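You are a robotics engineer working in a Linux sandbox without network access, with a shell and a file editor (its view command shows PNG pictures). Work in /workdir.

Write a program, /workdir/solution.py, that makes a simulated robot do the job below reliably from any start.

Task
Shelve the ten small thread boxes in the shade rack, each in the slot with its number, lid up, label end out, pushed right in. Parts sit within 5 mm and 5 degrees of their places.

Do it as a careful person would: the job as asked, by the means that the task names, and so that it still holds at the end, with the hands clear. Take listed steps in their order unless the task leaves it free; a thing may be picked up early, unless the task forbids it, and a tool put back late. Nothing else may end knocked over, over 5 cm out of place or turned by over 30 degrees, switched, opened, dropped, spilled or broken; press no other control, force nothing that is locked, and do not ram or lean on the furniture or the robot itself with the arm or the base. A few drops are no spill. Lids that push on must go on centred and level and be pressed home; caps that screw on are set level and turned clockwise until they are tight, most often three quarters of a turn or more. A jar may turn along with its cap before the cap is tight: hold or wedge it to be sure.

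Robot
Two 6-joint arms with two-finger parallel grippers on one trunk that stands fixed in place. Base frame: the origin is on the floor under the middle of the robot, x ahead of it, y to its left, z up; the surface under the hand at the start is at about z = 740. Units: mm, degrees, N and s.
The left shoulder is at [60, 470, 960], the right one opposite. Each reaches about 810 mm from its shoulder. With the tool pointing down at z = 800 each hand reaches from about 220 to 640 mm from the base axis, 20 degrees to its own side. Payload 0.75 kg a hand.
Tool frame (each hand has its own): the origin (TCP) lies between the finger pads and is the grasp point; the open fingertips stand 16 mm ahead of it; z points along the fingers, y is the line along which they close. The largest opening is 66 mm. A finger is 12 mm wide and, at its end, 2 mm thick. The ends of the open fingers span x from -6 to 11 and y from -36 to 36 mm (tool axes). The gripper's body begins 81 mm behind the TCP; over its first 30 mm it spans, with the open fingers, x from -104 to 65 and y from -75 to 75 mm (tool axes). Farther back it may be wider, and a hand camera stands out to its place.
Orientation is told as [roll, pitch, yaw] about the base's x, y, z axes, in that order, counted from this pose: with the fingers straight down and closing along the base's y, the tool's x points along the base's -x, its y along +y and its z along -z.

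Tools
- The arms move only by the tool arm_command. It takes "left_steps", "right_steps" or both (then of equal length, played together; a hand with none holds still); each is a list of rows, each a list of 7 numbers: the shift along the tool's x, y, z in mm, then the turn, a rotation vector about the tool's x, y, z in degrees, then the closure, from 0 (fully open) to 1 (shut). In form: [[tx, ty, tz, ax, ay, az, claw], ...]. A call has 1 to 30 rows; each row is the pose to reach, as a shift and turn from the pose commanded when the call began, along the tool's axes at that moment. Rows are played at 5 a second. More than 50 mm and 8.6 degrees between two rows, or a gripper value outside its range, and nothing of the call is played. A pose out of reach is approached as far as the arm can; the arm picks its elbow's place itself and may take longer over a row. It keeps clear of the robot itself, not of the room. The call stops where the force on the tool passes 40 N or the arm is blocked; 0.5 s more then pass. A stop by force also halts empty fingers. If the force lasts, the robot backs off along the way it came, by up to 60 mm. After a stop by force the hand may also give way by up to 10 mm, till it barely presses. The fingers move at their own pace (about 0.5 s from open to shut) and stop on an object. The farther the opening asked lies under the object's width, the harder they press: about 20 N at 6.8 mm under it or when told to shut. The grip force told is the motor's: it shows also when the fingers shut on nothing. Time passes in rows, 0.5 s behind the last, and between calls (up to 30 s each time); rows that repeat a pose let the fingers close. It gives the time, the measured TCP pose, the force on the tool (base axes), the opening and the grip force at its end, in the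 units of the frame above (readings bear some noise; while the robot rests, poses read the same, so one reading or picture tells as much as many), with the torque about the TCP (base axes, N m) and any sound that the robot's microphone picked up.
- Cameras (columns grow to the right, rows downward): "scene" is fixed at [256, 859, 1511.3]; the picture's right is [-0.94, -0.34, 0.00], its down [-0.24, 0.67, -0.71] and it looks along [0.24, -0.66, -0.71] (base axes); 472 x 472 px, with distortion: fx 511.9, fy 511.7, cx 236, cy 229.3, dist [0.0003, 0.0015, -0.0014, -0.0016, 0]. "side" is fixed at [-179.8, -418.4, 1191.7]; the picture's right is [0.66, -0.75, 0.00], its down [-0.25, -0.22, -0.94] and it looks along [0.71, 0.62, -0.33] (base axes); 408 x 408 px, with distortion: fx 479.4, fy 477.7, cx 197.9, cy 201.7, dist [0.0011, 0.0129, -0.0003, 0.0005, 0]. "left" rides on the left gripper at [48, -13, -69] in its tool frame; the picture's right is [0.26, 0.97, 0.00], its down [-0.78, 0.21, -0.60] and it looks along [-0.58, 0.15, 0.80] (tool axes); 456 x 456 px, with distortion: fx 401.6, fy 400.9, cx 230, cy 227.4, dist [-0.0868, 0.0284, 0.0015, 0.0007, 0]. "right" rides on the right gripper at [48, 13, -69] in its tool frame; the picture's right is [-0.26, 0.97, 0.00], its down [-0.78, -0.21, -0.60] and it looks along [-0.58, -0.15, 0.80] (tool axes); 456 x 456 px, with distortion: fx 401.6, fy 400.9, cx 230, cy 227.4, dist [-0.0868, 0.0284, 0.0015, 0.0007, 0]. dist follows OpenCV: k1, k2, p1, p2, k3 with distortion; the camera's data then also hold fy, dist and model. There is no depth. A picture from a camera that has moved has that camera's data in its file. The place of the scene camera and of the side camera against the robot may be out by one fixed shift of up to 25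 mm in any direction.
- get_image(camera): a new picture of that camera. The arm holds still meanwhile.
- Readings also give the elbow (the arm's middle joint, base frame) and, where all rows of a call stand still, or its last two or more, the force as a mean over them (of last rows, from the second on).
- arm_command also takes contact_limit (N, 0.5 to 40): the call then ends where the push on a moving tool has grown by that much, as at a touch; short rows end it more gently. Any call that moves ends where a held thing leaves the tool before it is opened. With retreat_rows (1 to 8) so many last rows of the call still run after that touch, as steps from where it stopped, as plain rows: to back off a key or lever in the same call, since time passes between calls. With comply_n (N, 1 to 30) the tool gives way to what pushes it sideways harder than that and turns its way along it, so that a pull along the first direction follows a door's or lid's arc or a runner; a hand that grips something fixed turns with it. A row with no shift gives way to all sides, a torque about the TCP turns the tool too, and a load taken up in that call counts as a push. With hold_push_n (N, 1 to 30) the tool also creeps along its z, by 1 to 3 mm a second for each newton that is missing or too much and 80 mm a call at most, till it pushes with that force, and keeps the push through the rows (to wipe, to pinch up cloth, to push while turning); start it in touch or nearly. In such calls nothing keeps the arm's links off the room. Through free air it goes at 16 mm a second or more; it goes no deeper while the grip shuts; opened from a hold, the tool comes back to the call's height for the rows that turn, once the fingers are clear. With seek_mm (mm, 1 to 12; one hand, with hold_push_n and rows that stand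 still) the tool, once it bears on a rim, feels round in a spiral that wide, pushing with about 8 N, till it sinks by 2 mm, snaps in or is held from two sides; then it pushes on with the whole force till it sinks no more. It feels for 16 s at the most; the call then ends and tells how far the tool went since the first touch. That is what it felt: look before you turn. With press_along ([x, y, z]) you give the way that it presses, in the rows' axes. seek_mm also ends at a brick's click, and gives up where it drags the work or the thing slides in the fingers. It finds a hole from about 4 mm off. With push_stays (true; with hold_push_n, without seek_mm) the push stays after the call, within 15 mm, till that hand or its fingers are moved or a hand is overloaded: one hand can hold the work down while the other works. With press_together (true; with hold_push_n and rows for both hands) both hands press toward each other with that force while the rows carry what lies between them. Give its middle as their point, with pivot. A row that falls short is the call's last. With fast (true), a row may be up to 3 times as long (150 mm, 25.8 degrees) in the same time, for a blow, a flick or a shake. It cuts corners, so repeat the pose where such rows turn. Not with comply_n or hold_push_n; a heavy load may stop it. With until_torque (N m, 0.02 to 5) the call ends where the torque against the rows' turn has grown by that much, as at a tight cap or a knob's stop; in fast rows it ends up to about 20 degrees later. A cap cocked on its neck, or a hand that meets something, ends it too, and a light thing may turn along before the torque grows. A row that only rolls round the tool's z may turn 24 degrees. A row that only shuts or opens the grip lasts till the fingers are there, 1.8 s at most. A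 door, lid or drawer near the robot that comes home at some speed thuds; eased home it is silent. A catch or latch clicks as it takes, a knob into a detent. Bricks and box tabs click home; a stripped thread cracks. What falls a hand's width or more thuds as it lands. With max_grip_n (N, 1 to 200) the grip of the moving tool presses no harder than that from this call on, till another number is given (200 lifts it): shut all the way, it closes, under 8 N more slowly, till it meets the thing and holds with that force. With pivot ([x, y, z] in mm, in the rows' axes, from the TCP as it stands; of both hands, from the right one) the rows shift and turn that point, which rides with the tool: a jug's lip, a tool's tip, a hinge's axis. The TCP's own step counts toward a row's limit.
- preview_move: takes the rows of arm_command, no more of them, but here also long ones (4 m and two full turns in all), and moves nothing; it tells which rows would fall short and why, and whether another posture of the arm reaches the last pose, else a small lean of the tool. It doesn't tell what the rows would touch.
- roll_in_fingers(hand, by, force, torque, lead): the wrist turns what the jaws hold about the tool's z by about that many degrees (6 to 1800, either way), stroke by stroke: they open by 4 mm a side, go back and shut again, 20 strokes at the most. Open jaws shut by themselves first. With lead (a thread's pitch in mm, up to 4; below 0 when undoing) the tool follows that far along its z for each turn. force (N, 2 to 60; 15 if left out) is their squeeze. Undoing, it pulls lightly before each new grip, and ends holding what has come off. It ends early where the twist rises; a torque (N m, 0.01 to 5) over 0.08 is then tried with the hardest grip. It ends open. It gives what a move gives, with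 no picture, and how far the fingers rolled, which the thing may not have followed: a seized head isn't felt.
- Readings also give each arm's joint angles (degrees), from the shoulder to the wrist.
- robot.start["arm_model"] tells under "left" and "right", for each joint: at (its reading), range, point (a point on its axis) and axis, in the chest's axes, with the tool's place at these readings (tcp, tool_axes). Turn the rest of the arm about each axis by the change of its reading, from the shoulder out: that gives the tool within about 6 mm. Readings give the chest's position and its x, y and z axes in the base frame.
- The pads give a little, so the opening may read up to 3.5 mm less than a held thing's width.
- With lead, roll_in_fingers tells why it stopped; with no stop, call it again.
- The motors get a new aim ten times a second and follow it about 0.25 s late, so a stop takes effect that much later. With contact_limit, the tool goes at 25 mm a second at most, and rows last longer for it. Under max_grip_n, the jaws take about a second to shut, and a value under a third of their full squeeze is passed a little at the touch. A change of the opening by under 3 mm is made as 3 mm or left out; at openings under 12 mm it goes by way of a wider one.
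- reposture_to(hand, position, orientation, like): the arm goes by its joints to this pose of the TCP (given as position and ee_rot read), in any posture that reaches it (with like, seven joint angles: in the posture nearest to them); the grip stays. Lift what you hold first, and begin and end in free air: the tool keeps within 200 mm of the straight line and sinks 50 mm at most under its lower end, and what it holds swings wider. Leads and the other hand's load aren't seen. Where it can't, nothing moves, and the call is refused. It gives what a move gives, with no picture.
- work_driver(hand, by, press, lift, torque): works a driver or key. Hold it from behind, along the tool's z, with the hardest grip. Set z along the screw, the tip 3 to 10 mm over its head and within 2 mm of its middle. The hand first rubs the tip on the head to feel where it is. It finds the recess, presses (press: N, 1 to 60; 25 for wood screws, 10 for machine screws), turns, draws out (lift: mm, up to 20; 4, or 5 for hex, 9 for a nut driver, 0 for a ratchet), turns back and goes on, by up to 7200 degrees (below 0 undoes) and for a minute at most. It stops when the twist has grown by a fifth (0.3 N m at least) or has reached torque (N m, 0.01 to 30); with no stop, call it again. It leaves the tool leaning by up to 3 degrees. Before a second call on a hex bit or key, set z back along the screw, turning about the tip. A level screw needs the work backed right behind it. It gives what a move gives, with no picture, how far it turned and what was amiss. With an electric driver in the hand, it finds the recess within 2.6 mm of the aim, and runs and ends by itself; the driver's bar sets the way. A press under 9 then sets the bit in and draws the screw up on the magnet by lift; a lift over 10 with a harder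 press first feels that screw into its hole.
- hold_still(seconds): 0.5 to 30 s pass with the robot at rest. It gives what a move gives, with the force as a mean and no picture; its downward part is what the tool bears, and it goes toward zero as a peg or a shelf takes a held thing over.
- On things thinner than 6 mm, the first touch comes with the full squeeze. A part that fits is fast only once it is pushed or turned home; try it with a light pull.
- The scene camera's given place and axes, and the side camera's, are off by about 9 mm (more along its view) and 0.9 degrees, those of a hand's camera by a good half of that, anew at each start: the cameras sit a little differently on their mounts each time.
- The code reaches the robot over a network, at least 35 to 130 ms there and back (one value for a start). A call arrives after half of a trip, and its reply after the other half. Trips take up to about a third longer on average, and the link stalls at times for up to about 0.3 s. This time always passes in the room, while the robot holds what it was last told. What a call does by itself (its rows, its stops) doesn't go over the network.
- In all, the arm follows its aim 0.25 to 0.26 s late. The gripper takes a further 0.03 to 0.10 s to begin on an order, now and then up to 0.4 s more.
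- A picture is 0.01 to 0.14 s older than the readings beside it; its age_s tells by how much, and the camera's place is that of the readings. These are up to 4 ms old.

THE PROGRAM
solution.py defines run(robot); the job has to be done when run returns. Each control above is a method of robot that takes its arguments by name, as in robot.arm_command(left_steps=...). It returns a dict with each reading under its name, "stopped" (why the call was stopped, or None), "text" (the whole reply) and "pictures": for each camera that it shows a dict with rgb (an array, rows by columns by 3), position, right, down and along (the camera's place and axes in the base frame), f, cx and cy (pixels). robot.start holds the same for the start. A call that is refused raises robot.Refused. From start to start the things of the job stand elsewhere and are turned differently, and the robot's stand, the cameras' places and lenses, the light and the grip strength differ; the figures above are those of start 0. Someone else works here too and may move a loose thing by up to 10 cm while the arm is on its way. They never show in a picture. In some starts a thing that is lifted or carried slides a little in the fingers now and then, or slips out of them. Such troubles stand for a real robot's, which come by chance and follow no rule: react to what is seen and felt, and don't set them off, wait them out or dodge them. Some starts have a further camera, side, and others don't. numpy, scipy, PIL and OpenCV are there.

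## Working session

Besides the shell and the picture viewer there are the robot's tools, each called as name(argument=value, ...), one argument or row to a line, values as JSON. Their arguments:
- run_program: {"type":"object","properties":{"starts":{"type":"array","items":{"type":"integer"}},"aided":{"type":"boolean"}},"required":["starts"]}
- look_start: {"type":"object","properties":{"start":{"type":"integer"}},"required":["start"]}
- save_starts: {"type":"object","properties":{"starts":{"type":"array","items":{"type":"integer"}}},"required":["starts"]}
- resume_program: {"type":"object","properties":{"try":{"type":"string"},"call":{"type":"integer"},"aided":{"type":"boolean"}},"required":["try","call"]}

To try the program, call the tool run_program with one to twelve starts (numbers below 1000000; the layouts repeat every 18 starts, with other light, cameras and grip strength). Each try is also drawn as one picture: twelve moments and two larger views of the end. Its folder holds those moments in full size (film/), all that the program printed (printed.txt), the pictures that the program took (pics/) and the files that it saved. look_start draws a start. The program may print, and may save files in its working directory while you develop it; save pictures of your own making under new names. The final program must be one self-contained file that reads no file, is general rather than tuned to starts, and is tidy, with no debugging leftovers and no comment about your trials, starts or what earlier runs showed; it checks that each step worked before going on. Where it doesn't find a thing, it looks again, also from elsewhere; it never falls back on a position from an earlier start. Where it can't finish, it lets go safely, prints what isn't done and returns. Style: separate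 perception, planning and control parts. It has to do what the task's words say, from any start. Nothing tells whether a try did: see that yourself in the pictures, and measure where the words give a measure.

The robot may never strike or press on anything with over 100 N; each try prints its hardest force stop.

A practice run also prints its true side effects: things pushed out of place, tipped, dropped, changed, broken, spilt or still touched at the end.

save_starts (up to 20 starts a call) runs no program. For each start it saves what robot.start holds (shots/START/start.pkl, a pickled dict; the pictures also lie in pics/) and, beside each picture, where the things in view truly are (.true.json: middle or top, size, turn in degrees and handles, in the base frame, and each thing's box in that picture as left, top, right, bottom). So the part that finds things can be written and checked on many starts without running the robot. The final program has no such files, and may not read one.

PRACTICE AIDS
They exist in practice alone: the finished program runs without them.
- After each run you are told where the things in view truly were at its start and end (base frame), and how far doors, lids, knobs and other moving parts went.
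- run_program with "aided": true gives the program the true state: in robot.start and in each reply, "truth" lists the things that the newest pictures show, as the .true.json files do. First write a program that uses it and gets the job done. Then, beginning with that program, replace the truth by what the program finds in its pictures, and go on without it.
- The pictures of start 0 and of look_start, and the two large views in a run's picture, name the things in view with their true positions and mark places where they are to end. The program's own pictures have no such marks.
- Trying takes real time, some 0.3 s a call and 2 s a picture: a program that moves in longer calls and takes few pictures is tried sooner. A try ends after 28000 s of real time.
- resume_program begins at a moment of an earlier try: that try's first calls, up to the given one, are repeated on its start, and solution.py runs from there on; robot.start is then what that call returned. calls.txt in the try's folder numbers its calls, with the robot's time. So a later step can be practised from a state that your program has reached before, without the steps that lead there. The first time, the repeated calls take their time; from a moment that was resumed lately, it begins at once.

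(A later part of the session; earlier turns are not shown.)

```bash
cd /workdir/dev; cat src/f_control.py
```

```text
# ======================================================================================
# Control: moving one arm against its friction and working its fingers
# ======================================================================================

BRISK, CARRYING, GENTLE = 34.0, 22.0, 10.0
GRIP_FORCE = 16.0


class Interrupted(Exception):
    """A step did not go as planned."""


class Arm:
    """Poses given to an arm are true poses; paces are in mm a row."""

    def __init__(self, robot, side, world):
        self.robot, self.side, self.world = robot, side, world
        self.chain = world.estimate.chains[side]
        self.claw = 0.0
        self.trim = np.zeros((2, 6))
        self.read(robot.start)
        self.resync()

    @property
    def pose(self):
        return self.world.estimate.tool(self.side, self.joints)

    @property
    def load(self):
        load = self.world.load
        return load if load and load.side == self.side else None

    def read(self, reply):
        self.reply = reply
        self.opening = reply[self.side + "_gripper_width"]
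        joints = self.chain.solve(tool_reading(reply, self.side))
        signs = np.array([-1, 1, 1, -1, 1, -1]) if self.side == "left" else 1
        told = np.delete(reply[self.side + "_joint angles"], 2) * signs
        self.joints = joints if np.abs(joints - told).max() < 3 else told

    def drag(self, joints, sense):
        """How far the aim must lead each joint, for its weight and its friction, when it turns this way."""
        reach = np.linalg.norm((self.chain.forward(joints)[:3, 3] - self.chain.shoulder)[:2])
        weight = np.array([0, -0.0027 * reach, -0.35, 0, 0, 0])
        friction = np.array([0.17, 0.55 + 0.0012 * reach, 0.37, 0.2, 0.25, 0.2])
        return weight + sense * friction + np.abs(sense) * np.where(sense > 0, self.trim[1], self.trim[0])

    def resync(self):
        """Sets the arm's aim anew, to a pose that leaves it where it is; rows count from that aim."""
        self.sense = np.zeros(6)
        self.aim = self.joints + self.drag(self.joints, self.sense)
        pose = self.chain.forward(self.aim)
        orientation = Rotation.from_matrix((pose @ DOWN)[:3, :3]).as_euler("xyz", degrees=True)
        try:
            self.read(self.robot.reposture_to(hand=self.side, position=pose[:3, 3].tolist(),
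                                              orientation=orientation.tolist(),
                                              like=list(self.reply[self.side + "_joint angles"])))
        except self.robot.Refused:
            pass

    def play(self, aims, **options):
        for first in range(0, len(aims), 30):
            batch, origin = aims[first:first + 30], inverse(self.chain.forward(self.aim))
            rows = [[*twist(origin @ self.chain.forward(aim)).tolist(), self.claw] for aim in batch]
            self.read(self.robot.arm_command(**{self.side + "_steps": rows}, **options))
            self.aim = batch[-1]
            trouble = self.reply["stopped"] or ("out of reach" if "out of reach" in self.reply["text"] else None)
            if trouble:
                self.resync()
            if self.load and self.claw == 1 and self.opening < 2 * BOX_HALF[1] - 6:
                self.world.lose(self.pose)
                trouble = "the box slipped out"
            if trouble:
                raise Interrupted(trouble)

    def time_path(self, path, pace):
        """Rows along a path of joint angles that start and end softly."""
        path = np.vstack([self.joints, path])
        places = np.array([self.chain.forward(joints)[:3, 3] for joints in path])
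        steps = np.maximum(np.linalg.norm(np.diff(places, axis=0), axis=1), 5 * np.abs(np.diff(path, axis=0)).max(1))
        length = np.r_[0, np.cumsum(steps + 1e-6)]
        share = np.linspace(0, 1, int(1.3 * length[-1] / pace) + 3)[1:]
        stations = length[-1] * (0.3 * share + 0.35 * (1 - np.cos(math.pi * share)))
        return np.array([np.interp(stations, length, column) for column in path.T]).T

    def follow(self, path, pace, touching=False):
        """Moves along a path of joint readings, with each aim led by the joint's drag."""
        if not np.isfinite(path).all():
            raise Interrupted("out of reach")
        start, anchor, lead, aims = self.joints, self.joints, self.aim - self.joints, [self.aim]
        surplus = np.clip(lead - self.drag(start, self.sense), -0.4, 0.4)
        sense, moved, steady = self.sense, np.zeros(6, bool), self.sense != 0
        for joints in self.time_path(path, pace):
            turning = np.abs(joints - anchor) > 0.06
            sense, anchor = np.where(turning, np.sign(joints - anchor), sense), np.where(turning, joints, anchor)
            moved, steady = moved | turning, steady & (sense == self.sense)
            carried = steady * np.exp(-np.abs(anchor - start) / 1.5)
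            lead = np.where(moved, self.drag(anchor, sense) + carried * surplus, lead)
            aims += self.between(aims[-1], anchor + lead)
        if not moved.any():
            return
        self.sense = sense
        self.play(aims[1:] + aims[-1:])
        if not touching:
            index = np.flatnonzero((np.abs(self.joints - start) > 0.3) & moved & (carried < 0.5))
            self.trim[(sense[index] > 0).astype(int), index] -= 0.25 * np.clip(self.joints - anchor, -0.5, 0.5)[index]

    def between(self, first, last):
        """Aims from one to the next, no farther apart than rows may be."""
        step = twist(inverse(self.chain.forward(first)) @ self.chain.forward(last))
        count = int(max(np.linalg.norm(step[:3]) / 45, np.linalg.norm(step[3:]) / 7.5)) + 1
        return list(np.linspace(first, last, count + 1)[1:])

    def miss(self, goal):
        """How far the fingertips, or the ends of a held box, are from where this pose would put them."""
        probes = apply(self.load.pose, np.outer((-1, 1), X * BOX_HALF)) if self.load else [FINGERTIP]
        return np.abs(apply(goal, probes) - apply(self.pose, probes)).max()

    def settle(self, goal, tolerance):
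        for _ in range(3):
            if self.miss(goal) > 9:
                break
            if self.miss(goal) > tolerance:
                self.follow(self.world.estimate.joints(self.side, goal)[None], GENTLE)
        if self.miss(goal) > tolerance + 3:
            raise Interrupted("the hand is held up")

    def set_opening(self, opening):
        claw = float(1 - opening / FULL_OPENING)
        if claw != self.claw:
            self.claw = claw
            self.play([self.aim] * 3, max_grip_n=GRIP_FORCE)

    def look(self):
        picture = self.robot.get_image(camera=self.side)["pictures"][self.side]
        if self.side not in self.world.told_mounts:
            self.world.learn_mount(self.side, self.reply, picture)
        self.joints = self.world.observe(self.side, picture, self.opening)
```

```bash
cd /workdir/dev; cat src/g_task.py; cat debug.py; cat build.sh
```

```text
# ======================================================================================
# The task
# ======================================================================================

MOST_STEPS = 90
SURVEY_SPOTS = [(-200, 110), (-200, 320), (-40, 280), (-200, -100), (-200, -310), (-40, -280)]


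class Shelving:
    def __init__(self, robot):
        self.robot = robot
        self.world = World(robot.start)
        self.planner = Planner(self.world)
        self.arms = {side: Arm(robot, side, self.world) for side in SIDES}
        self.searches = dict.fromkeys(SLOTS, 0)

    # ---- Moving

    def line(self, arm, poses, pace, tolerance=None, touching=False):
        arm.follow(self.planner.line(arm.side, [arm.pose, *poses]), pace, touching)
        if tolerance:
            arm.settle(poses[-1], tolerance)

    def travel(self, arm, goal):
        path = self.planner.route(arm.side, arm.pose, goal, arm.load and arm.load.pose)
        if path is None:
            raise Interrupted("no free path")
        arm.follow(path, CARRYING if arm.load else BRISK)

    def park(self, arm):
        if gap(arm.pose, self.planner.park_pose(arm.side)) > 30:
            self.travel(arm, self.planner.park_pose(arm.side))

    def use(self, side):
        """This arm, with the other out of its way."""
        for other in SIDES:
            if other != side:
                self.park(self.arms[other])
        return self.arms[side]

    # ---- Looking

    def look_at(self, target, distance, side=None, **manner):
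        side = side or self.planner.nearest_side(target)
        pose = self.planner.viewpoint(side, self.arms[side].pose, target, distance, **manner)
        if pose is not None:
            arm = self.use(side)
            self.travel(arm, pose)
            arm.set_opening(FULL_OPENING)
            arm.look()

    def find_rack(self):
        """Looks from where the hands are, then from other places, till the rack and its swatches are known."""
        world = self.world
        for arm in self.arms.values():
            arm.read(self.robot.hold_still(seconds=0.5))
            arm.look()
        scouting = itertools.cycle(grid((280, 360), (200, -200, 50, 400, -400)))
        for attempt in range(14):
            if world.rack_sure and all(world.swatches.values()):
                return True
            if world.rack is None or attempt % 3 == 2 and not world.rack_sure:
                x, y = next(scouting)
                arm = self.use("left" if y > 0 else "right")
                self.travel(arm, tool_pose((x, y, 1100)))
                arm.look()
            else:
                self.look_at(apply(world.rack, (-50, 0, 70)), 400 - 20 * (attempt % 3), self.planner.shelver,
                             tilt=-4.0, yaw=(-10, 5, -25)[attempt % 3], through=(-16, 0, 16))
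        return False

    def survey(self):
        """Close views of the rack, which show the arm's errors, and then views of the whole board."""
        rack, side = self.world.rack, self.planner.shelver
        for y, tilt, yaw, distance in ((-90, 0, -25, 200), (-60, 24, 0, 170), (0, -10, 30, 220), (90, 8, 0, 170)):
            self.look_at(apply(rack, (-50, y, 75)), distance, side, tilt=tilt, yaw=yaw, through=(-10, 0, 16))
        for spot in SURVEY_SPOTS:
            self.look_at(apply(rack, (*spot, 42)), 330, yaw=0)

    def search(self, slot):
        """One more look for a missing box: first round its last place, then all over the board."""
        spots = [apply(self.world.rack, (*spot, 42)) for spot in SURVEY_SPOTS]
        if slot in self.world.estimate.poses:
            last = np.r_[self.world.pose(slot)[:2, 3], BOARD_Z + 42]
            around = [last + shift for shift in (-60 * X, 90 * Y, -90 * Y, 60 * X)]
            spots = [last] + around + sorted(spots, key=lambda spot: np.linalg.norm(spot - last))
        spots += list(apply(self.world.rack, grid((-130, -270), (-400, -210, 0, 210, 400), (42,))))
        count = self.searches[slot]
        self.searches[slot] = count + 1 if count + 1 < len(spots) else None
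        self.look_at(spots[count], 340, yaw=(0, 30, -30)[count % 3])
        if slot not in self.world.missing:
            self.searches[slot] = 0

    # ---- Handling a box

    def pick(self, arm, job):
        world, slot, planned = self.world, job.slot, self.world.pose(job.slot)
        grasp, hover = GRASPS[job.grasp], HOVERS[job.grasp]
        self.travel(arm, planned @ hover)
        arm.set_opening(FULL_OPENING)
        arm.look()
        box = world.pose(slot)
        if slot not in world.in_sight:
            world.missing.add(slot)
        if world.missing - self.given_up() or np.abs(twist(inverse(planned) @ box)).max() > 12:
            raise Interrupted("the boxes are not where they were")
        cost, opening = self.planner.grasp_costs(arm.side, slot, box, grasp[None], hover[None])
        if cost[0] > job.cost + 15:
            raise Interrupted("no room for the fingers")
        arm.set_opening(opening[0])
        above = box @ frame(np.cross(grasp[:3, 1], X) * np.sign(-grasp[1, 1]) * 38) @ grasp
        try:
            self.line(arm, [above], CARRYING, 1.5)
            self.line(arm, [box @ grasp], GENTLE, 2.5, touching=True)
            arm.set_opening(0)
            if not -5 < arm.opening - 2 * BOX_HALF[1] < 3:
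                raise Interrupted("the fingers did not close on the box")
        except Interrupted:
            arm.set_opening(opening[0])
            self.line(arm, [above, box @ hover], CARRYING)
            arm.look()
            raise
        world.load = Load(arm.side, slot, inverse(HOLDS[job.grasp]))
        self.line(arm, [raised(arm.pose, CARRY_LIFT)], GENTLE * 1.5)
        arm.look()
        if not arm.load.firm():
            self.lower(arm, box, raised(grasp, 76 - grasp[2, 3]))
            raise Interrupted("the box slid in the fingers")

    def check_load(self, arm):
        arm.look()
        if not arm.load.measured:
            raise Interrupted("the held box is not seen")

    def set_down(self, arm, stage, hover):
        self.travel(arm, raised(stage, CARRY_LIFT) @ inverse(arm.load.pose))
        arm.look()
        self.lower(arm, stage, hover)

    def lower(self, arm, stage, hover):
        """Stands the held box on the board below and looks at it from above."""
        tool = stage @ inverse(arm.load.pose)
        if self.world.estimate.margin(arm.side, np.array([raised(tool, 10), tool])).min() < 0:
            tool = raised(arm.pose, stage[2, 3] - (arm.pose @ arm.load.pose)[2, 3])
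        self.line(arm, [raised(tool, 10)], GENTLE * 1.5, touching=True)
        self.line(arm, [raised(tool, -1.5)], GENTLE / 2, touching=True)
        arm.set_opening(FULL_OPENING)
        self.world.release(arm.pose)
        self.line(arm, [raised(arm.pose, 44), stage @ hover], CARRYING)
        arm.look()

    def put_load_aside(self):
        load = self.world.load
        arm, grasp = self.arms[load.side], inverse(load.pose)
        hover = raised(grasp, 68)
        stage = self.planner.best_stage(arm.side, load.slot, arm.pose @ load.pose, grasp[None], hover[None], 0)[2]
        if stage is None:
            raise Interrupted("no place to put the box")
        self.set_down(arm, stage, hover)

    def steer(self, arm, box, tolerance):
        """Brings the held box to a pose, looks, and corrects; gives how far the box shifted in the fingers."""
        before = arm.load.pose
        self.line(arm, [box @ inverse(before)], GENTLE, tolerance)
        self.check_load(arm)
        shift = np.abs(apply(arm.load.pose, BOX_POINTS) - apply(before, BOX_POINTS)).max()
        if shift < 3:
            arm.settle(box @ inverse(arm.load.pose), tolerance)
        return shift

    def insert(self, arm, slot):
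        """Carries the held box into its slot, stage by stage, till it can rest on the shelf."""
        planner, load = self.planner, arm.load
        self.travel(arm, planner.entry(slot) @ inverse(load.pose))
        for _ in range(4):
            self.check_load(arm)
            grasp = inverse(load.pose)
            if np.isinf(planner.shelving_cost(slot, grasp, planner.loose_blocks(slot))):
                raise Interrupted("the box cannot be shelved as it is held")
            stations = ([(-61, 3.2), (-41, 2.8), (-22, 2.5)], [(-43, 4.0), (-22, 3.5)])[slot[0]]
            try:
                if all(self.steer(arm, planner.lane(slot, *station), 1.3) < 3 for station in stations):
                    return self.let_in(arm, slot, planner.release_depth(slot, grasp))
            except Interrupted:
                if not arm.load:
                    raise
            self.draw_out(arm, slot)
        raise Interrupted("the box does not go in")

    def draw_out(self, arm, slot):
        entry = self.planner.entry(slot)
        depth = (inverse(entry) @ arm.pose @ arm.load.pose)[0, 3]
        back = frame(-self.world.rack[:3, 0] * max(depth, 0)) @ arm.pose
        self.line(arm, [back, entry @ inverse(arm.load.pose)], GENTLE, touching=True)

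    def let_in(self, arm, slot, nose):
        grasp = inverse(arm.load.pose)
        self.line(arm, [self.planner.lane(slot, nose, 1.5) @ grasp], GENTLE, 2.5, touching=True)
        self.line(arm, [self.planner.lane(slot, nose, -0.5) @ grasp], GENTLE, touching=True)
        arm.set_opening(RELEASE_OPENING)
        self.world.release(arm.pose)
        self.line(arm, [self.planner.lane(slot, nose - self.planner.back_off(grasp), 3) @ grasp], GENTLE * 1.5)
        arm.look()

    def push(self, slot):
        """Pushes a box that rests in its lane home with both fingertips, draws back and looks."""
        planner, arm = self.planner, self.use(self.planner.shelver)
        home = SEATED_X - BOX_HALF[0]
        start = home + self.world.offset(slot)[0] - 14
        lean = planner.push_lean(slot, start)
        if lean is None:
            raise Interrupted("no way to push the box")
        ready = planner.push_pose(slot, start, lean)
        if gap(arm.pose, ready) > 25:
            self.travel(arm, raised(planner.push_pose(slot, start - 30, lean), 20))
        arm.set_opening(PUSH_OPENING)
        self.line(arm, [ready], GENTLE * 1.5, 2.0)
        try:
            self.line(arm, [planner.push_pose(slot, home + 1.0, lean)], GENTLE, touching=True)
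        finally:
            self.world.shove(slot, apply(arm.pose, FINGERTIP))
            back = planner.push_pose(slot, min(start, home - 50), lean)
            self.line(arm, [back, raised(back, 22)], CARRYING)
        arm.set_opening(FULL_OPENING)
        arm.look()

    def do(self, job):
        arm = self.use(job.side)
        try:
            self.pick(arm, job)
            if job.stage is None:
                self.insert(arm, job.slot)
            else:
                self.set_down(arm, job.stage, HOLD_HOVERS[job.grasp])
        except Interrupted:
            self.planner.note_setback(job)
            raise

    # ---- The whole job

    def given_up(self):
        return {slot for slot in self.world.missing if self.searches[slot] is None}

    def left_to_do(self):
        return [slot for slot in SLOTS if slot in self.world.missing or not self.world.seated(slot)]

    def step(self):
        """Does the next thing; gives False when there is nothing more that can be done."""
        world = self.world
        sought = sorted(world.missing - self.given_up())
        loose = [slot for slot in world.lying() if not world.seated(slot)]
        lined_up = [slot for slot in loose if world.in_lane(slot)]
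        if world.load:
            self.put_load_aside()
        elif sought:
            self.search(sought[0])
        elif lined_up:
            self.push(lined_up[0])
        elif loose:
            job = self.planner.next_job(loose)
            if job is None:
                return False
            self.do(job)
        else:
            for y in (-70, 70):
                self.look_at(apply(world.rack, (-49, y, 85)), 240, self.planner.shelver, tilt=24.0, yaw=0)
            return not all(world.seated(slot) for slot in world.lying())
        return True

    def work(self):
        if not self.find_rack():
            print("The rack was not found.")
            return
        self.survey()
        for _ in range(MOST_STEPS):
            try:
                if not self.step():
                    return
            except Interrupted as trouble:
                print(f"Trying again: {trouble}.")

    def finish(self):
        for arm in self.arms.values():
            self.park(arm)
        for tier, column in self.left_to_do():
            print(f"Not done: {('lower', 'upper')[tier]} shelf, slot {column + 1} from the left.")


def run(robot):
    shelving = Shelving(robot)
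    shelving.work()
    shelving.finish()


# ---- development recorder
import copy, pickle, time, traceback, os
np.set_printoptions(suppress=True,linewidth=220,precision=1)
import sys,types
_m=sys.modules['sol']=types.ModuleType('sol')
for _k,_v in list(globals().items()):
    if isinstance(_v,type) and _v.__module__==__name__: _v.__module__='sol'; setattr(_m,_k,_v)
_S=dict(n=0,calls=0,t=0,truth=None); _MOV=[]
import builtins
_LOG=open('log.txt','w')
def _p(*a): builtins.print('[%d %.0f]'%(_S['calls'],_S['t']),*a,file=_LOG,flush=True)
def print(*a): _p('SAY',*a); builtins.print(*a)
class _Rob:
    def __init__(s,r): s._r=r; s.start=r.start; s.Refused=r.Refused
    def __getattr__(s,k):
        f=getattr(s._r,k)
        def g(**kw):
            try: r=f(**kw)
            except s.Refused as e: _p('REFUSED',k,e); raise
            _S['calls']+=1; _S['t']=r.get('time_s',_S['t'])
            if 'truth' in r: _S['truth']=r['truth']
            if r.get('stopped'): _p('STOPPED',k,r['stopped'])
            if k!='get_image':
                x=[l for l in r['text'].split('\n') if not l.startswith(('left_','right_','time_s','chest','truth')) and l.strip()]
                x=[l for l in x if not l.startswith(('Played','played','left joints allow','right joints allow'))]
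                if x and x!=_S.get('x'): _p('TEXT',str(x)[:300])
                _S['x']=x
            return r
        return g
def _nm(k): return 'rack' if k==RACK else '%d%d'%k
_obs=World.observe
def _observe(self,side,picture,opening):
    snap=pickle.dumps(self); t=time.process_time(); miss=set(self.missing); old={k:v.copy() for k,v in self.estimate.poses.items()}
    q=self.estimate.chains[side].solve(View(picture).told@inverse(self.told_mounts[side])); t0=self.estimate.tool(side,q)
    r=_obs(self,side,picture,opening); n=_S['n']; _S['n']+=1
    os.makedirs('looks',exist_ok=True)
    pic={k:v for k,v in picture.items() if k!='rgb'}; pic['png']=cv2.imencode('.png',np.asarray(picture['rgb']))[1]
    pickle.dump((snap,side,pic,opening,_S['truth']),open('looks/%03d.pkl'%n,'wb'))
    o=['%s:%.2f/%d'%(_nm(k),f.share(),f.expected.sum()) for k,f in self.in_sight.items()]
    mv=['%s%s'%(_nm(k),twist(inverse(old[k])@p)) for k,p in self.estimate.poses.items() if k in old and np.abs(twist(inverse(old[k])@p)).max()>3 and k in self.in_sight and not (self.load and self.load.slot==k)]
    _p('look',n,side[0],*o,'dtool',self.estimate.tool(side,r)[:3,3]-t0[:3,3],('held %s %s'%(twist(inverse(self.load.pose)@DOWN),self.load.measured) if self.load else ''),('MOVED '+' '.join(mv) if mv else ''),('MISSING %s'%(self.missing-miss) if self.missing-miss else ''))
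    if self.load and self.rack is not None:
        B=inverse(self.rack@slot_pose(self.load.slot))@self.estimate.tool(side,r)@self.load.pose
        if abs(B[1,3])<15 and B[0,3]>-190: _p('    nose',apply(B,(60+SEATED_X,0,0)),'rpy',twist(B)[3:])
    _S['truth']=None
    return r
World.observe=_observe
_fol=Arm.follow
def _follow(self,path,pace,touching=False):
    q0=self.joints.copy(); s0=self.sense.copy(); _fol(self,path,pace,touching)
    e=self.pose[:3,3]-self.world.estimate.tool(self.side,path[-1])[:3,3]
    _MOV.append((self.side,q0,path[-1],self.joints.copy(),self.aim.copy(),s0,self.sense.copy(),pace,touching,self.load is not None))
    if os.environ.get('V') or VERBOSE: _p('  mv',self.side[0],pace,self.pose[:3,3].round(),'err',e,'w',self.opening)
Arm.follow=_follow
def _wrap(name,desc):
    f=getattr(Shelving,name)
    def g(self,*a,**k):
        _p(name.upper(),desc(self,*a)); r=f(self,*a,**k)
        if name=='push': _p('  offset',self.world.offset(a[0]))
        return r
    setattr(Shelving,name,g)
_wrap('do',lambda s,j:(j.side,j.slot,'%.0f'%j.cost,GRASP_TABLE[j.grasp],twist(s.world.pose(j.slot)),None if j.stage is None else twist(j.stage)[[0,1,5]]))
_wrap('push',lambda s,k:(k,s.world.offset(k)))
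_wrap('search',lambda s,k:k)
_wrap('put_load_aside',lambda s:'')
_wrap('draw_out',lambda s,a,k:'')
_wrap('finish',lambda s:(twist(s.world.rack),[s.world.offset(k)[0].round(1).item() for k in s.world.lying()],s.world.estimate.errors,s.world.finger_share))
_run=run
VERBOSE=True
def run(robot):
    _S['truth']=robot.start.get('truth')
    try: _run(_Rob(robot))
    except Exception: traceback.print_exc(); print(traceback.format_exc())
    pickle.dump(_MOV,open('moves.pkl','wb'))
#!/bin/bash
cd /workdir; cat dev/src/*.py > solution.py
[ "$1" = final ] || cat dev/debug.py >> solution.py
python -c "import ast;ast.parse(open('solution.py').read())" && wc -l solution.py
```

```bash
cd /workdir/dev; cat lk.py look.py scan.sh ed.py; ls /workdir/runs; ls /workdir/runs/009_start4; cat stats.py
```

```text
from look import *
import io,contextlib
ims=[]
for a in sys.argv[3:]:
    r,n=a.split(':')
    with contextlib.redirect_stdout(io.StringIO()): im=show(glob.glob('/workdir/runs/%s_start%s'%tuple(r.split('_')))[0],int(n),float(os.environ.get('S',1)))
    cv2.putText(im,r,(70,20),0,.6,(0,255,255),2); ims.append(im)
mont(ims,int(sys.argv[2]),sys.argv[1])
# usage: look.py RUN out ncols n1 n2 ...   replays looks with the present code and draws the fits
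from lib import *
def load(run,n):
    snap,side,pic,opening,truth=pickle.load(open('%s/looks/%03d.pkl'%(run,n),'rb'))
    pic=dict(pic); pic['rgb']=cv2.imdecode(pic.pop('png'),1)
    return pickle.loads(snap),side,pic,opening,truth
def rundir(r): return glob.glob('/workdir/runs/%03d_*'%int(r))[0] if str(r).isdigit() else r
def show(run,n,s=1.3):
    w,side,pic,opening,truth=load(run,n); w.observe(side,pic,opening); v=View(pic); im=canvas(v,s)
    for k,f in w.in_sight.items(): draw(im,v,f,RACK_EDGES if k==RACK else BOX_EDGES)
    cv2.putText(im,str(n),(5,20),0,.7,(0,255,255),2)
    print(n,side,{k:(round(f.share(),2),int(f.expected.sum())) for k,f in w.in_sight.items()})
    return im
if __name__=='__main__':
    run=rundir(sys.argv[1]); nc=int(sys.argv[3]); s=float(os.environ.get('S',1.0))
    mont([show(run,int(n),s) for n in sys.argv[4:]],nc,sys.argv[2])
#!/bin/bash
for d in /workdir/runs/$1*; do f=$d/log.txt; [ -f $f ] || f=$d/printed.txt; echo "== $d  DO:$(grep -c '] DO' $f) PUSH:$(grep -c '] PUSH' $f) SEARCH:$(grep -c '] SEARCH' $f)"; grep -E "Trying|MOVED|MISSING|STOPPED|REFUSED|TEXT|PUT_LOAD|DRAW_OUT|Not done|False|Error" $f | grep -v "joints allow" | sed -E 's/ (rack|[01][0-4]):[0-9.]+\/[0-9]+//g; s/dtool \[[^]]*\]//; s/ +/ /g' | cut -c1-${W:-170} | head -${N:-25}; done
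def sub(f,a,b):
    import glob
    f=glob.glob('/workdir/dev/src/%s*'%f)[0]
    s=open(f).read(); assert s.count(a)==1,(f,a,s.count(a)); open(f,'w').write(s.replace(a,b))
def between(f,a,b,new):
    import glob
    f=glob.glob('/workdir/dev/src/%s*'%f)[0]
    s=open(f).read(); assert s.count(a)==1,(f,a,s.count(a)); i=s.index(a); j=s.index(b,i+len(a)) if b else len(s); open(f,'w').write(s[:i]+new+s[j:])
002_start1
003_start0
004_start0
005_start0
006_start0
007_start0
008_start0
008_start1
008_start2
008_start3
009_start10
009_start11
009_start4
009_start5
009_start6
009_start7
009_start8
009_start9
calls.txt
film
film.png
log.txt
looks
moves.pkl
pics
printed.txt
solution.py
from look import *
rng=np.random.default_rng(0); good=[];bad=[];rk=[];rkb=[];flip=[]
import lib
for run in sorted(glob.glob('/workdir/runs/%s*'%sys.argv[1])):
    for f in sorted(glob.glob(run+'/looks/*.pkl'))[2::3]:
        n=int(f[-7:-4]); w,side,pic,opening,truth=load(run,n)
        w.observe(side,pic,opening); v=View(pic); v.mask_fingers(inverse(w.estimate.mounts[side]),opening); q=w.last_joints[side]
        for k in w.lying()+[RACK]:
            g,c=w.estimate.expect(side,q,k); bl=w.cover(side,k)
            E,G=(RACK_EDGES,RACK_EDGES) if k==RACK else (BOX_EDGES,BOX_EDGES[PRINT])
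            for kind in (0,1,2):
                a=rng.uniform(0,6.3); gg=g@[np.eye(4),frame(np.array([np.cos(a),np.sin(a),0])*rng.uniform(40,90),Z*rng.uniform(-20,20)),HALF_TURN][kind]
                if kind==2 and k==RACK: continue
                ft=track(v,gg,c+spread(1,1,1,.5,.5,.5),G,E,bl)
                if ft is None: continue
                if k==RACK: (rk,rkb)[kind].append((ft.share(least=30),ft.expected.sum(),n,int(run[-1])))
                elif kind==2: 
                    if ft.expected[LABEL].sum()>=20: flip.append(ft.share(LABEL))
                else: (good,bad)[kind].append((max(ft.share(OVAL,22),ft.share(LABEL,22)),ft.share(PRINT),ft.share(OUTLINE,10),ft.expected[PRINT].sum(),ft.expected[OUTLINE].sum(),n,int(run[-1]),k[0]*10+k[1]))
good,bad,rk,rkb=map(np.array,(good,bad,rk,rkb))
print('good',len(good),np.quantile(good[:,:3],[.01,.03,.1,.5],axis=0).T); print('bad',len(bad),np.quantile(bad[:,:3],[.5,.9,.99,1],axis=0).T)
print('rack',len(rk),np.quantile(rk[:,0],[0,.03,.1,.5]),'bad',np.quantile(rkb[:,0],[.5,.8,.9,1])); print('flip',np.quantile(flip,[.5,.9,.99,1]))
print(good[np.argsort(good[:,0])[:12]]); print(bad[np.argsort(-bad[:,0])[:8]]); print(rkb[np.argsort(-rkb[:,0])[:6]])
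```

```bash
cd /workdir/dev; for s in 5 7 8; do echo == $s; grep -E "PUSH|offset|DRAW|SAY" ../runs/009_start$s/log.txt | head -50; done
```

```text
== 5
[56 100] PUSH ((1, 3), array([-47.1,   0.9,   0.2,   0. ,   0.3,   0.1]))
[62 115]   offset [-1.9  1.3  0.1  0.   0.5  0.2]
[82 148] PUSH ((1, 2), array([-40.9,   0.9,  -0.1,   0.1,   0.3,   0.3]))
[88 162]   offset [-2.2  0.7  0.1 -0.   0.6  0. ]
[102 186] DRAW_OUT 
[116 204] PUSH ((0, 2), array([-61.6,   0.2,   0.2,   0. ,   0.1,   0.1]))
[123 222]   offset [-1.7 -0.7  1.2 -0.  -0.4  0.1]
[123 222] PUSH ((1, 2), array([-2.3,  0.7, -0.3, -0.1,  0.5,  0. ]))
[131 235]   offset [-1.9  0.8 -0.1 -0.   0.5 -0.1]
[153 269] PUSH ((1, 0), array([-37.7,   0.2,  -0.1,  -0.1,   0.3,   0.2]))
[159 281]   offset [-1.5  1.  -0.  -0.1  0.3 -0.1]
[180 316] PUSH ((1, 1), array([-41.3,   0.2,  -0.1,  -0. ,   0.2,   0.2]))
[187 332]   offset [-1.4  0.4 -0.1 -0.   0.3 -0. ]
[222 401] PUSH ((1, 4), array([-46. ,  -0.7,   0. ,  -0. ,   0.2,  -0.1]))
[228 414]   offset [-1.4 -0.6 -0.  -0.   0.3 -0.1]
[250 451] PUSH ((0, 4), array([-52.4,  -1. ,  -0.1,  -0.1,   0.2,   0.2]))
[257 466]   offset [-2.  -0.7  1.2 -0.  -0.4  0.2]
[303 557] PUSH ((0, 3), array([-55.7,   1.4,  -0.2,  -0. ,   0.4,  -0.2]))
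[309 573]   offset [-1.9  1.3  1.4 -0.1 -0.5 -0.2]
[336 631] SAY Trying again: the box slipped out.
[366 688] PUSH ((0, 1), array([-65.3,   0.3,  -0.1,  -0.1,   0.2,   0.2]))
[374 711]   offset [-1.7  0.9  1.4 -0.  -0.6 -0.1]
[410 784] PUSH ((0, 0), array([-57. ,  -1.1,  -0. ,   0. ,   0.2,   0.3]))
[417 804]   offset [-1.8 -1.3  1.3  0.  -0.6 -0. ]
== 7
[51 102] PUSH ((1, 3), array([-45.6,   0.3,   0. ,  -0. ,   0.5,   0.1]))
[58 117]   offset [-2.1  0.2  0.  -0.   0.5 -0.2]
[84 164] PUSH ((1, 4), array([-42.5,   0. ,  -0.1,   0.2,   0.3,   0.3]))
[90 175]   offset [-1.2 -1.  -0.1 -0.   0.4 -0.1]
[110 208] PUSH ((0, 2), array([-58.8,  -0.4,  -0.2,  -0.1,   0.3,  -0.3]))
[116 223]   offset [-1.8 -0.8  0.9  0.  -0.3  0.3]
[147 276] PUSH ((0, 4), array([-55.2,   0.6,   1.8,   0.3,  -0.3,  -0.2]))
[154 291]   offset [-2.   0.   1.4 -0.1 -0.3 -0.2]
[175 327] PUSH ((1, 1), array([-42.4,  -0.2,  -0.2,   0.1,   0.3,   0.3]))
[181 341]   offset [-1.  -1.3 -0.3 -0.   0.4 -0. ]
[200 373] PUSH ((1, 0), array([-40. ,   0.2,  -0.2,   0.1,   0.3,  -0.1]))
[206 386]   offset [-1.4 -0.6 -0.2  0.   0.4 -0. ]
[227 419] PUSH ((1, 2), array([-37.4,  -0.4,   1. ,  -0. ,  -0.9,   0.6]))
[233 431]   offset [-1.9 -0.2 -0.1 -0.1  0.6  0. ]
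[273 511] PUSH ((0, 3), array([-53.7,   1.1,  -0.2,   0. ,   0.4,   0.3]))
[279 525]   offset [-1.7  0.3  1.  -0.  -0.2  0.1]
[279 525] PUSH ((0, 4), array([-2.4,  0.4,  2. , -0.3, -0.7, -0.4]))
[286 536]   offset [-1.8  0.4  1.3 -0.1 -0.4  0. ]
[324 609] PUSH ((0, 1), array([-54.6,  -0.1,  -0.2,  -0. ,   0.4,  -0.1]))
[331 627]   offset [-1.6 -1.5  1.1  0.1 -0.5  0.3]
[370 700] PUSH ((0, 0), array([-52.2,  -1.4,  -0.1,  -0. ,   0.2,  -0.1]))
[378 722]   offset [-1.5 -1.8  1.1  0.  -0.6  0.1]
== 8
[51 103] PUSH ((1, 3), array([-44.2,   0.2,  -0. ,   0. ,   0.5,  -0.2]))
[57 116]   offset [-2.5  0.7  0.1  0.   0.7  0.2]
[57 116] PUSH ((1, 3), array([-2.5,  0.7,  0.1,  0. ,  0.7,  0.2]))
[64 126]   offset [-2.4  0.9  0.1 -0.   0.6  0. ]
[64 126] PUSH ((1, 3), array([-2.4,  0.9,  0.1, -0. ,  0.6,  0. ]))
[71 137]   offset [-2.2  0.9  0.2 -0.   0.6  0. ]
[71 137] PUSH ((1, 3), array([-2.2,  0.9,  0.2, -0. ,  0.6,  0. ]))
[78 148]   offset [-2.3  1.   0.1 -0.   0.6  0. ]
[78 148] PUSH ((1, 3), array([-2.3,  1. ,  0.1, -0. ,  0.6,  0. ]))
[85 159]   offset [-2.2  1.1  0.1  0.   0.6  0. ]
[106 197] PUSH ((1, 4), array([-43.1,   0.4,   0. ,   0. ,   0.3,   0. ]))
[112 209]   offset [-1.4  0.3 -0.   0.   0.4 -0. ]
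[135 245] PUSH ((0, 2), array([-59.8,  -0.1,   0.1,  -0. ,   0.4,   0. ]))
[142 262]   offset [-2.7 -0.7  1.3  0.1 -0.3  0.2]
[142 262] PUSH ((0, 2), array([-2.7, -0.7,  1.3,  0.1, -0.3,  0.2]))
[149 273]   offset [-2.2 -0.5  1.   0.  -0.2 -0.1]
[149 273] PUSH ((0, 2), array([-2.2, -0.5,  1. ,  0. , -0.2, -0.1]))
[156 284]   offset [-2.1 -0.4  0.7 -0.  -0.2 -0.1]
[169 305] SAY Trying again: the box slid in the fingers.
[195 344] PUSH ((0, 4), array([-47.8,   0.9,  -0.4,   0.1,   0. ,  -0.2]))
[201 356]   offset [-2.6  1.2  1.6 -0.2 -0.3 -0.2]
[201 356] PUSH ((0, 4), array([-2.6,  1.2,  1.6, -0.2, -0.3, -0.2]))
[208 367]   offset [-2.1  1.2  1.  -0.1  0.  -0. ]
[226 399] PUSH ((1, 1), array([-44.4,  -0.4,  -0. ,   0. ,   0.4,  -0.2]))
[232 413]   offset [-1.6  0.2 -0.2  0.   0.4 -0.1]
[272 499] PUSH ((1, 0), array([-44.1,   0.2,   0.1,   0.1,   0.4,   0.1]))
[279 514]   offset [-1.7  0.3 -0.1 -0.   0.4 -0. ]
[297 565] SAY Trying again: the boxes are not where they were.
[299 568] SAY Trying again: the boxes are not where they were.
[344 665] PUSH ((0, 1), array([-56.7,   0.3,  -0.2,   0. ,   0.5,   0.1]))
[350 680]   offset [-2.3  1.   1.1 -0.  -0.3 -0. ]
[350 680] PUSH ((0, 1), array([-2.3,  1. ,  1.1, -0. , -0.3, -0. ]))
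[357 691]   offset [-2.1  1.   1.2 -0.  -0.4 -0.2]
[398 771] PUSH ((0, 3), array([-66.4,   1. ,   0.3,   0.2,   0.2,   0.1]))
[404 786]   offset [-2.7  1.   1.1 -0.  -0.2 -0. ]
[404 786] PUSH ((0, 3), array([-2.7,  1. ,  1.1, -0. , -0.2, -0. ]))
[411 797]   offset [-2.1  0.8  1.1 -0.  -0.1 -0.2]
[451 875] PUSH ((0, 0), array([-54.8,  -1.5,  -0.1,  -0.1,   0.4,  -0.2]))
[459 894]   offset [-2.2 -1.5  1.2  0.  -0.5  0.2]
[459 894] PUSH ((0, 0), array([-2.2, -1.5,  1.2,  0. , -0.5,  0.2]))
[466 906]   offset [-2.  -1.3  1.1  0.  -0.4  0.2]
[504 978] PUSH ((1, 2), array([-45.2,   0.5,  -0.2,  -0.1,   0.5,   0.1]))
[510 991]   offset [-2.8  1.  -0.1 -0.   0.8  0.2]
[510 991] PUSH ((1, 2), array([-2.8,  1. , -0.1, -0. ,  0.8,  0.2]))
[517 1002]   offset [-2.5  1.2 -0.1 -0.1  0.7 -0. ]
[517 1002] PUSH ((1, 2), array([-2.5,  1.2, -0.1, -0.1,  0.7, -0. ]))
[524 1013]   offset [-2.6  1.3 -0.2 -0.1  0.7 -0. ]
[524 1013] PUSH ((1, 2), array([-2.6,  1.3, -0.2, -0.1,  0.7, -0. ]))
[531 1025]   offset [-2.5  1.2 -0.1 -0.1  0.7 -0. ]
[531 1025] PUSH ((1, 2), array([-2.5,  1.2, -0.1, -0.1,  0.7, -0. ]))
```

```bash
cd /workdir/dev; cat lib.py; cat held.py; cat drag.py; W=150 N=14 ./scan.sh 009
```

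```text
import glob,os,pickle,json,sys
from scipy.optimize import least_squares,linear_sum_assignment
_d=os.path.dirname(os.path.abspath(__file__))
for _f in sorted(glob.glob(_d+'/src/*.py')): exec(compile(open(_f).read(),_f,'exec'))
import types
_m=sys.modules['sol']=types.ModuleType('sol')
for _k,_v in list(globals().items()):
    if isinstance(_v,type) and _v.__module__==__name__: _v.__module__='sol'; setattr(_m,_k,_v)
np.set_printoptions(suppress=True,linewidth=200,precision=2)
R0=np.diag([-1.,1,-1])
def toolpose(r,side):
    M=frame(r[side+'_position']); M[:3,:3]=Rotation.from_euler('xyz',r[side+'_ee_rot'],degrees=True).as_matrix()@R0; return M
def canvas(v,s=1.5,g=.65):
    return cv2.resize((255*(v.rgb[...,::-1]/255)**g).astype(np.uint8),None,fx=s,fy=s,interpolation=cv2.INTER_CUBIC)
def draw(im,v,fit,E):
    s=im.shape[0]/v.rgb.shape[0]; uv=v.pixels(apply(fit.pose,E[:,:3]))
    for p,e,f in zip(uv,fit.expected,fit.found):
        if e: cv2.circle(im,tuple(np.round(((p+.5)*s-.5)*8).astype(int).tolist()),10,(0,255,0) if f else (0,0,255),-1,cv2.LINE_AA,3)
    return im
def mont(ims,nc,out):
    ims=list(ims)
    while len(ims)%nc: ims.append(ims[0]*0)
    cv2.imwrite(out,np.vstack([np.hstack(ims[i:i+nc]) for i in range(0,len(ims),nc)]))
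def nominal_mount(side):
    s=1 if side=='left' else -1
    d=pickle.load(open('/workdir/shots/0/start.pkl','rb')); M=inverse(toolpose(d,side))@View(d['pictures'][side]).told; M[:3,3]=[48,-13*s,-69]; return M
# held.py out ncols RUNDIR:n ...   draws the held-box fit before judgement
from look import *
import look
ims=[]
for a in sys.argv[3:]:
    r,n=a.split(':'); run='/workdir/runs/'+r; w,side,pic,opening,truth=load(run,int(n))
    v=View(pic); joints=w.estimate.chains[side].solve(v.told@inverse(w.told_mounts[side])); w.last_joints[side]=joints
    mount=w.estimate.mounts[side]; v.mask_fingers(inverse(mount),opening); im=canvas(v,1.0)
    if w.load:
        held=w.load.pose; m=adjoint(inverse(held)); cov=m@spread(3,.7,3,.7,2.5,1.2)@m.T; bl=w.cover(side,w.load.slot)
        f=track(v,inverse(mount)@held,cov,BOX_EDGES[PRINT],BOX_EDGES,bl); g=fit_held_box(v,inverse(mount),held,bl)
        if f: draw(im,v,g or f,BOX_EDGES); print(a,[(int(f.found[p].sum()),int(f.expected[p].sum())) for p in (OVAL,LABEL,OUTLINE)],g is not None,twist(inverse(mount@(g or f).pose)@DOWN))
        else: print(a,'none')
    cv2.putText(im,a,(5,20),0,.6,(0,255,255),2); ims.append(im)
mont(ims,int(sys.argv[2]),sys.argv[1])
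from lib import *
for run in sorted(glob.glob('/workdir/runs/%s*'%sys.argv[1]))[:5]:
    M=[m for m in pickle.load(open(run+'/moves.pkl','rb')) if m[0]=='left' and not m[8]]
    ch=Chain(pickle.load(open('/workdir/shots/0/start.pkl','rb')),'left')
    q0,goal,q1,aim,s0,s1=[np.array([m[i] for m in M]) for i in range(1,7)]; ld=np.array([m[9] for m in M]); 
    reach=np.array([np.linalg.norm((ch.forward(q)[:3,3]-ch.shoulder)[:2]) for q in q1]); lead=aim-q1
    print(run[-8:],len(M))
    for j in range(6):
        mv=np.abs(q1[:,j]-q0[:,j]); big=mv>1; sm=(mv<.6)&(np.abs(goal[:,j]-q0[:,j])>.06)&(s0[:,j]!=s1[:,j])
        A=np.c_[np.ones(len(M)),(reach-450)/100,ld,s1[:,j],s1[:,j]*(reach-450)/100]; c=np.linalg.lstsq(A[big],lead[big,j],rcond=None)[0]; r=lead[:,j]-A@c
        print('  ',j,c,'rms %.2f'%r[big].std(),'err big %.2f'%np.sqrt(np.mean((q1-goal)[big,j]**2)),'| small reversals',sm.sum(),'lead resid*sense %.2f +- %.2f'%((r*s1[:,j])[sm].mean(),(r*s1[:,j])[sm].std()),'overshoot %.2f +- %.2f'%(((q1-goal)*s1)[sm,j].mean(),((q1-goal)*s1)[sm,j].std()))
== /workdir/runs/009_start10  DO:15 PUSH:10 SEARCH:0
[6 8] look 1 r MOVED 12[ 0.3 8. -0. 0.2 -0. 1.2] 
[9 16] look 2 l MOVED rack[-6.9 6.4 -0. 0. -0. 1.3] 12[-2.4 5.7 0. -0. 0. 1.3] 
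[28 53] look 11 r MOVED 12[-3.2 -2. 0. -0. 0.1 -0.6] 01[-2.2 -3.8 0. 0. -0. -0.6] 03[ 4.5 -0.1 -0. 0. -0. -0.6] 
[31 64] look 12 l MOVED 12[ 3.6 1.3 -0.1 0. -0. -0.8] 
[278 526] SAY Trying again: the hand is held up.
[286 537] look 78 l held [-42. 0. 3. 0. -42. 0.] False 
[291 546] SAY Trying again: the box slid in the fingers.
[322 607] look 88 r MOVED 03[-70.5 -43.1 0.4 -0.3 0.1 -0.7] 
[322 607] SAY Trying again: the boxes are not where they were.
== /workdir/runs/009_start11  DO:17 PUSH:10 SEARCH:2
[9 15] look 2 l MOVED rack[-4.5 9.9 0. -0. 0. 2.2] 
[23 40] look 9 l MOVED 10[-3. 5.7 0.1 0. -0. -0.6] 
[151 278] DRAW_OUT 
[155 288] DRAW_OUT 
[179 333] STOPPED arm_command stopped in row 6 (left hand): the held thing left the tool; the commanded pose is now the measured one
[179 333] TEXT ['stopped in row 6 (left hand): the held thing left the tool; the commanded pose is now the measured one']
[180 334] SAY Trying again: the box slipped out.
[183 341] look 54 l MOVED 04[ -2.5 -2.1 -55.9 -0.3 -0.1 0.1] 
[248 481] STOPPED arm_command stopped in row 7 (left hand): the held thing left the tool; the commanded pose is now the measured one
[248 481] TEXT ['stopped in row 7 (left hand): the held thing left the tool; the commanded pose is now the measured one']
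[249 482] SAY Trying again: the box slipped out.
[253 491] look 71 l MOVED 04[ -3.7 0.2 -58.5 0.4 0.4 -0.7] 
== /workdir/runs/009_start4  DO:15 PUSH:10 SEARCH:1
[9 17] look 2 l MOVED rack[-11.9 -5.3 0. 0. -0. -0. ] 
[11 24] look 3 l MOVED rack[-1. -6.3 0. -0. 0. -1.9] 14[ 2.4 -3.5 -0. -0. 0. -1.8] 
[25 47] look 10 l MOVED 14[ -0.2 -0. -0. 0.1 -0.1 -180. ] 
[28 56] look 11 r MOVED rack[ 1.5 3.1 0. -0. 0. 0.3] 
[33 73] look 13 l MISSING {(0, 2)}
[33 73] SAY Trying again: the boxes are not where they were.
[217 439] look 62 r MOVED 03[-0.1 -0.4 3.5 0.6 -0.7 -0.2] 
== /workdir/runs/009_start5  DO:15 PUSH:11 SEARCH:1
[9 18] look 2 l MOVED rack[11.4 8.8 0. 0. 0. 0.3] 
[25 47] look 10 l MOVED 12[ -0.1 -0.2 0.1 0.3 -0. -179.9] 
[28 55] look 11 r MOVED 12[-1.6 -4. 0.1 -0. -0. -0.2] 
[102 186] DRAW_OUT 
[335 630] STOPPED arm_command stopped in row 8 (left hand): the held thing left the tool; the commanded pose is now the measured one
[335 630] TEXT ['stopped in row 8 (left hand): the held thing left the tool; the commanded pose is now the measured one']
[336 631] SAY Trying again: the box slipped out.
[339 642] look 89 r MOVED 01[ -9.8 1.7 -62.2 -0.3 -0.2 2.4] 
== /workdir/runs/009_start6  DO:13 PUSH:10 SEARCH:1
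[9 17] look 2 l MOVED rack[ 1.6 -8.6 0. 0. 0. -0.1] 
[11 24] look 3 l MOVED rack[ -1.1 -20.9 0. -0. 0. -5.4] 
[15 31] look 5 l MOVED rack[ 4.8 7.3 -0. 0. -0. 0.9] 13[ 1.3 -4.6 0. 0. 0.1 0.7] 
[21 40] look 8 l MOVED 04[ 0.4 -0.1 0. 0. 0. 179.8] 
[23 43] look 9 l MOVED 11[ 0.7 2.1 -1.3 4.2 -1.6 -0.6] 
[28 57] look 11 r MOVED 12[-7.9 -8.6 0.1 -0. 0. -0.9] 
[171 319] look 48 l MISSING {(0, 4)}
[296 576] look 80 l MOVED 00[ 0.1 1.8 3.3 1. -0.6 -0.4] 
== /workdir/runs/009_start7  DO:13 PUSH:11 SEARCH:1
[26 48] look 10 r MOVED 12[-12. -11.9 0.1 0.1 0. -1.3] 03[ 7.9 6.1 -0.2 0.3 -0.1 -0.2] 
[144 271] look 40 l MISSING {(0, 4)}
[147 276] look 41 l MOVED 04[-0.1 -0.8 5.2 0.1 -0.6 0.2] 
[345 652] look 92 l MOVED 00[ 1.3 0.5 3.7 0.9 -0.5 -0. ] 
== /workdir/runs/009_start8  DO:19 PUSH:67 SEARCH:0
[9 17] look 2 l MOVED rack[14.3 16.8 -0. 0. -0. 0.2] 
[28 56] look 11 r MOVED 14[-0.7 4.8 0.1 0. -0. -0.5] 12[-5.2 -3.8 0.1 -0. -0. -0.4] 
[169 305] SAY Trying again: the box slid in the fingers.
[248 456] look 63 r MOVED 10[-0.5 0.1 4.1 0. 0.4 0.3] 
[297 565] look 75 l MOVED 03[39.2 38.6 -0.7 -0.1 0.7 -3.2] 
[297 565] SAY Trying again: the boxes are not where they were.
[299 568] look 76 l MOVED 03[21.6 24.1 0. -0. 0. -0.9] 
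[299 568] SAY Trying again: the boxes are not where they were.
[425 825] look 106 l MOVED 00[ 2.3 -0.6 3.8 0.8 -0.9 0.1] 
[497 969] look 123 l held [-32.9 0.1 5.8 -0.4 -12. -1. ] True MOVED 13[ 9.5 -2. -1.9 -2.3 -0.5 2.8] 
[504 978] look 125 l MOVED 13[-4. 0.9 1. 0.3 0.2 -0.1] 
[860 1546] SAY Not done: upper shelf, slot 4 from the left.
== /workdir/runs/009_start9  DO:11 PUSH:10 SEARCH:0
[9 18] look 2 l MOVED rack[ -5.7 -13.1 -0. -0. -0. -0.1] 
[11 25] look 3 l MOVED rack[0.6 4.7 0. 0. 0. 1.2] 
[21 40] look 8 l MOVED 04[ -1.4 0.4 0. -0. -0. 180. ] 
[221 436] look 64 l MOVED 12[ 5.3 -1.7 -1.4 -1.7 -0.3 2.9] 
[249 491] look 72 l MOVED 12[-4.5 4.4 1.4 1.5 0.3 -1. ] 
[259 511] look 75 l held [-26.3 0. 15.6 -0.1 -11.7 -0.3] True MOVED 12[-0.8 -1.8 -3.7 0.3 3.7 -1.6] 
```

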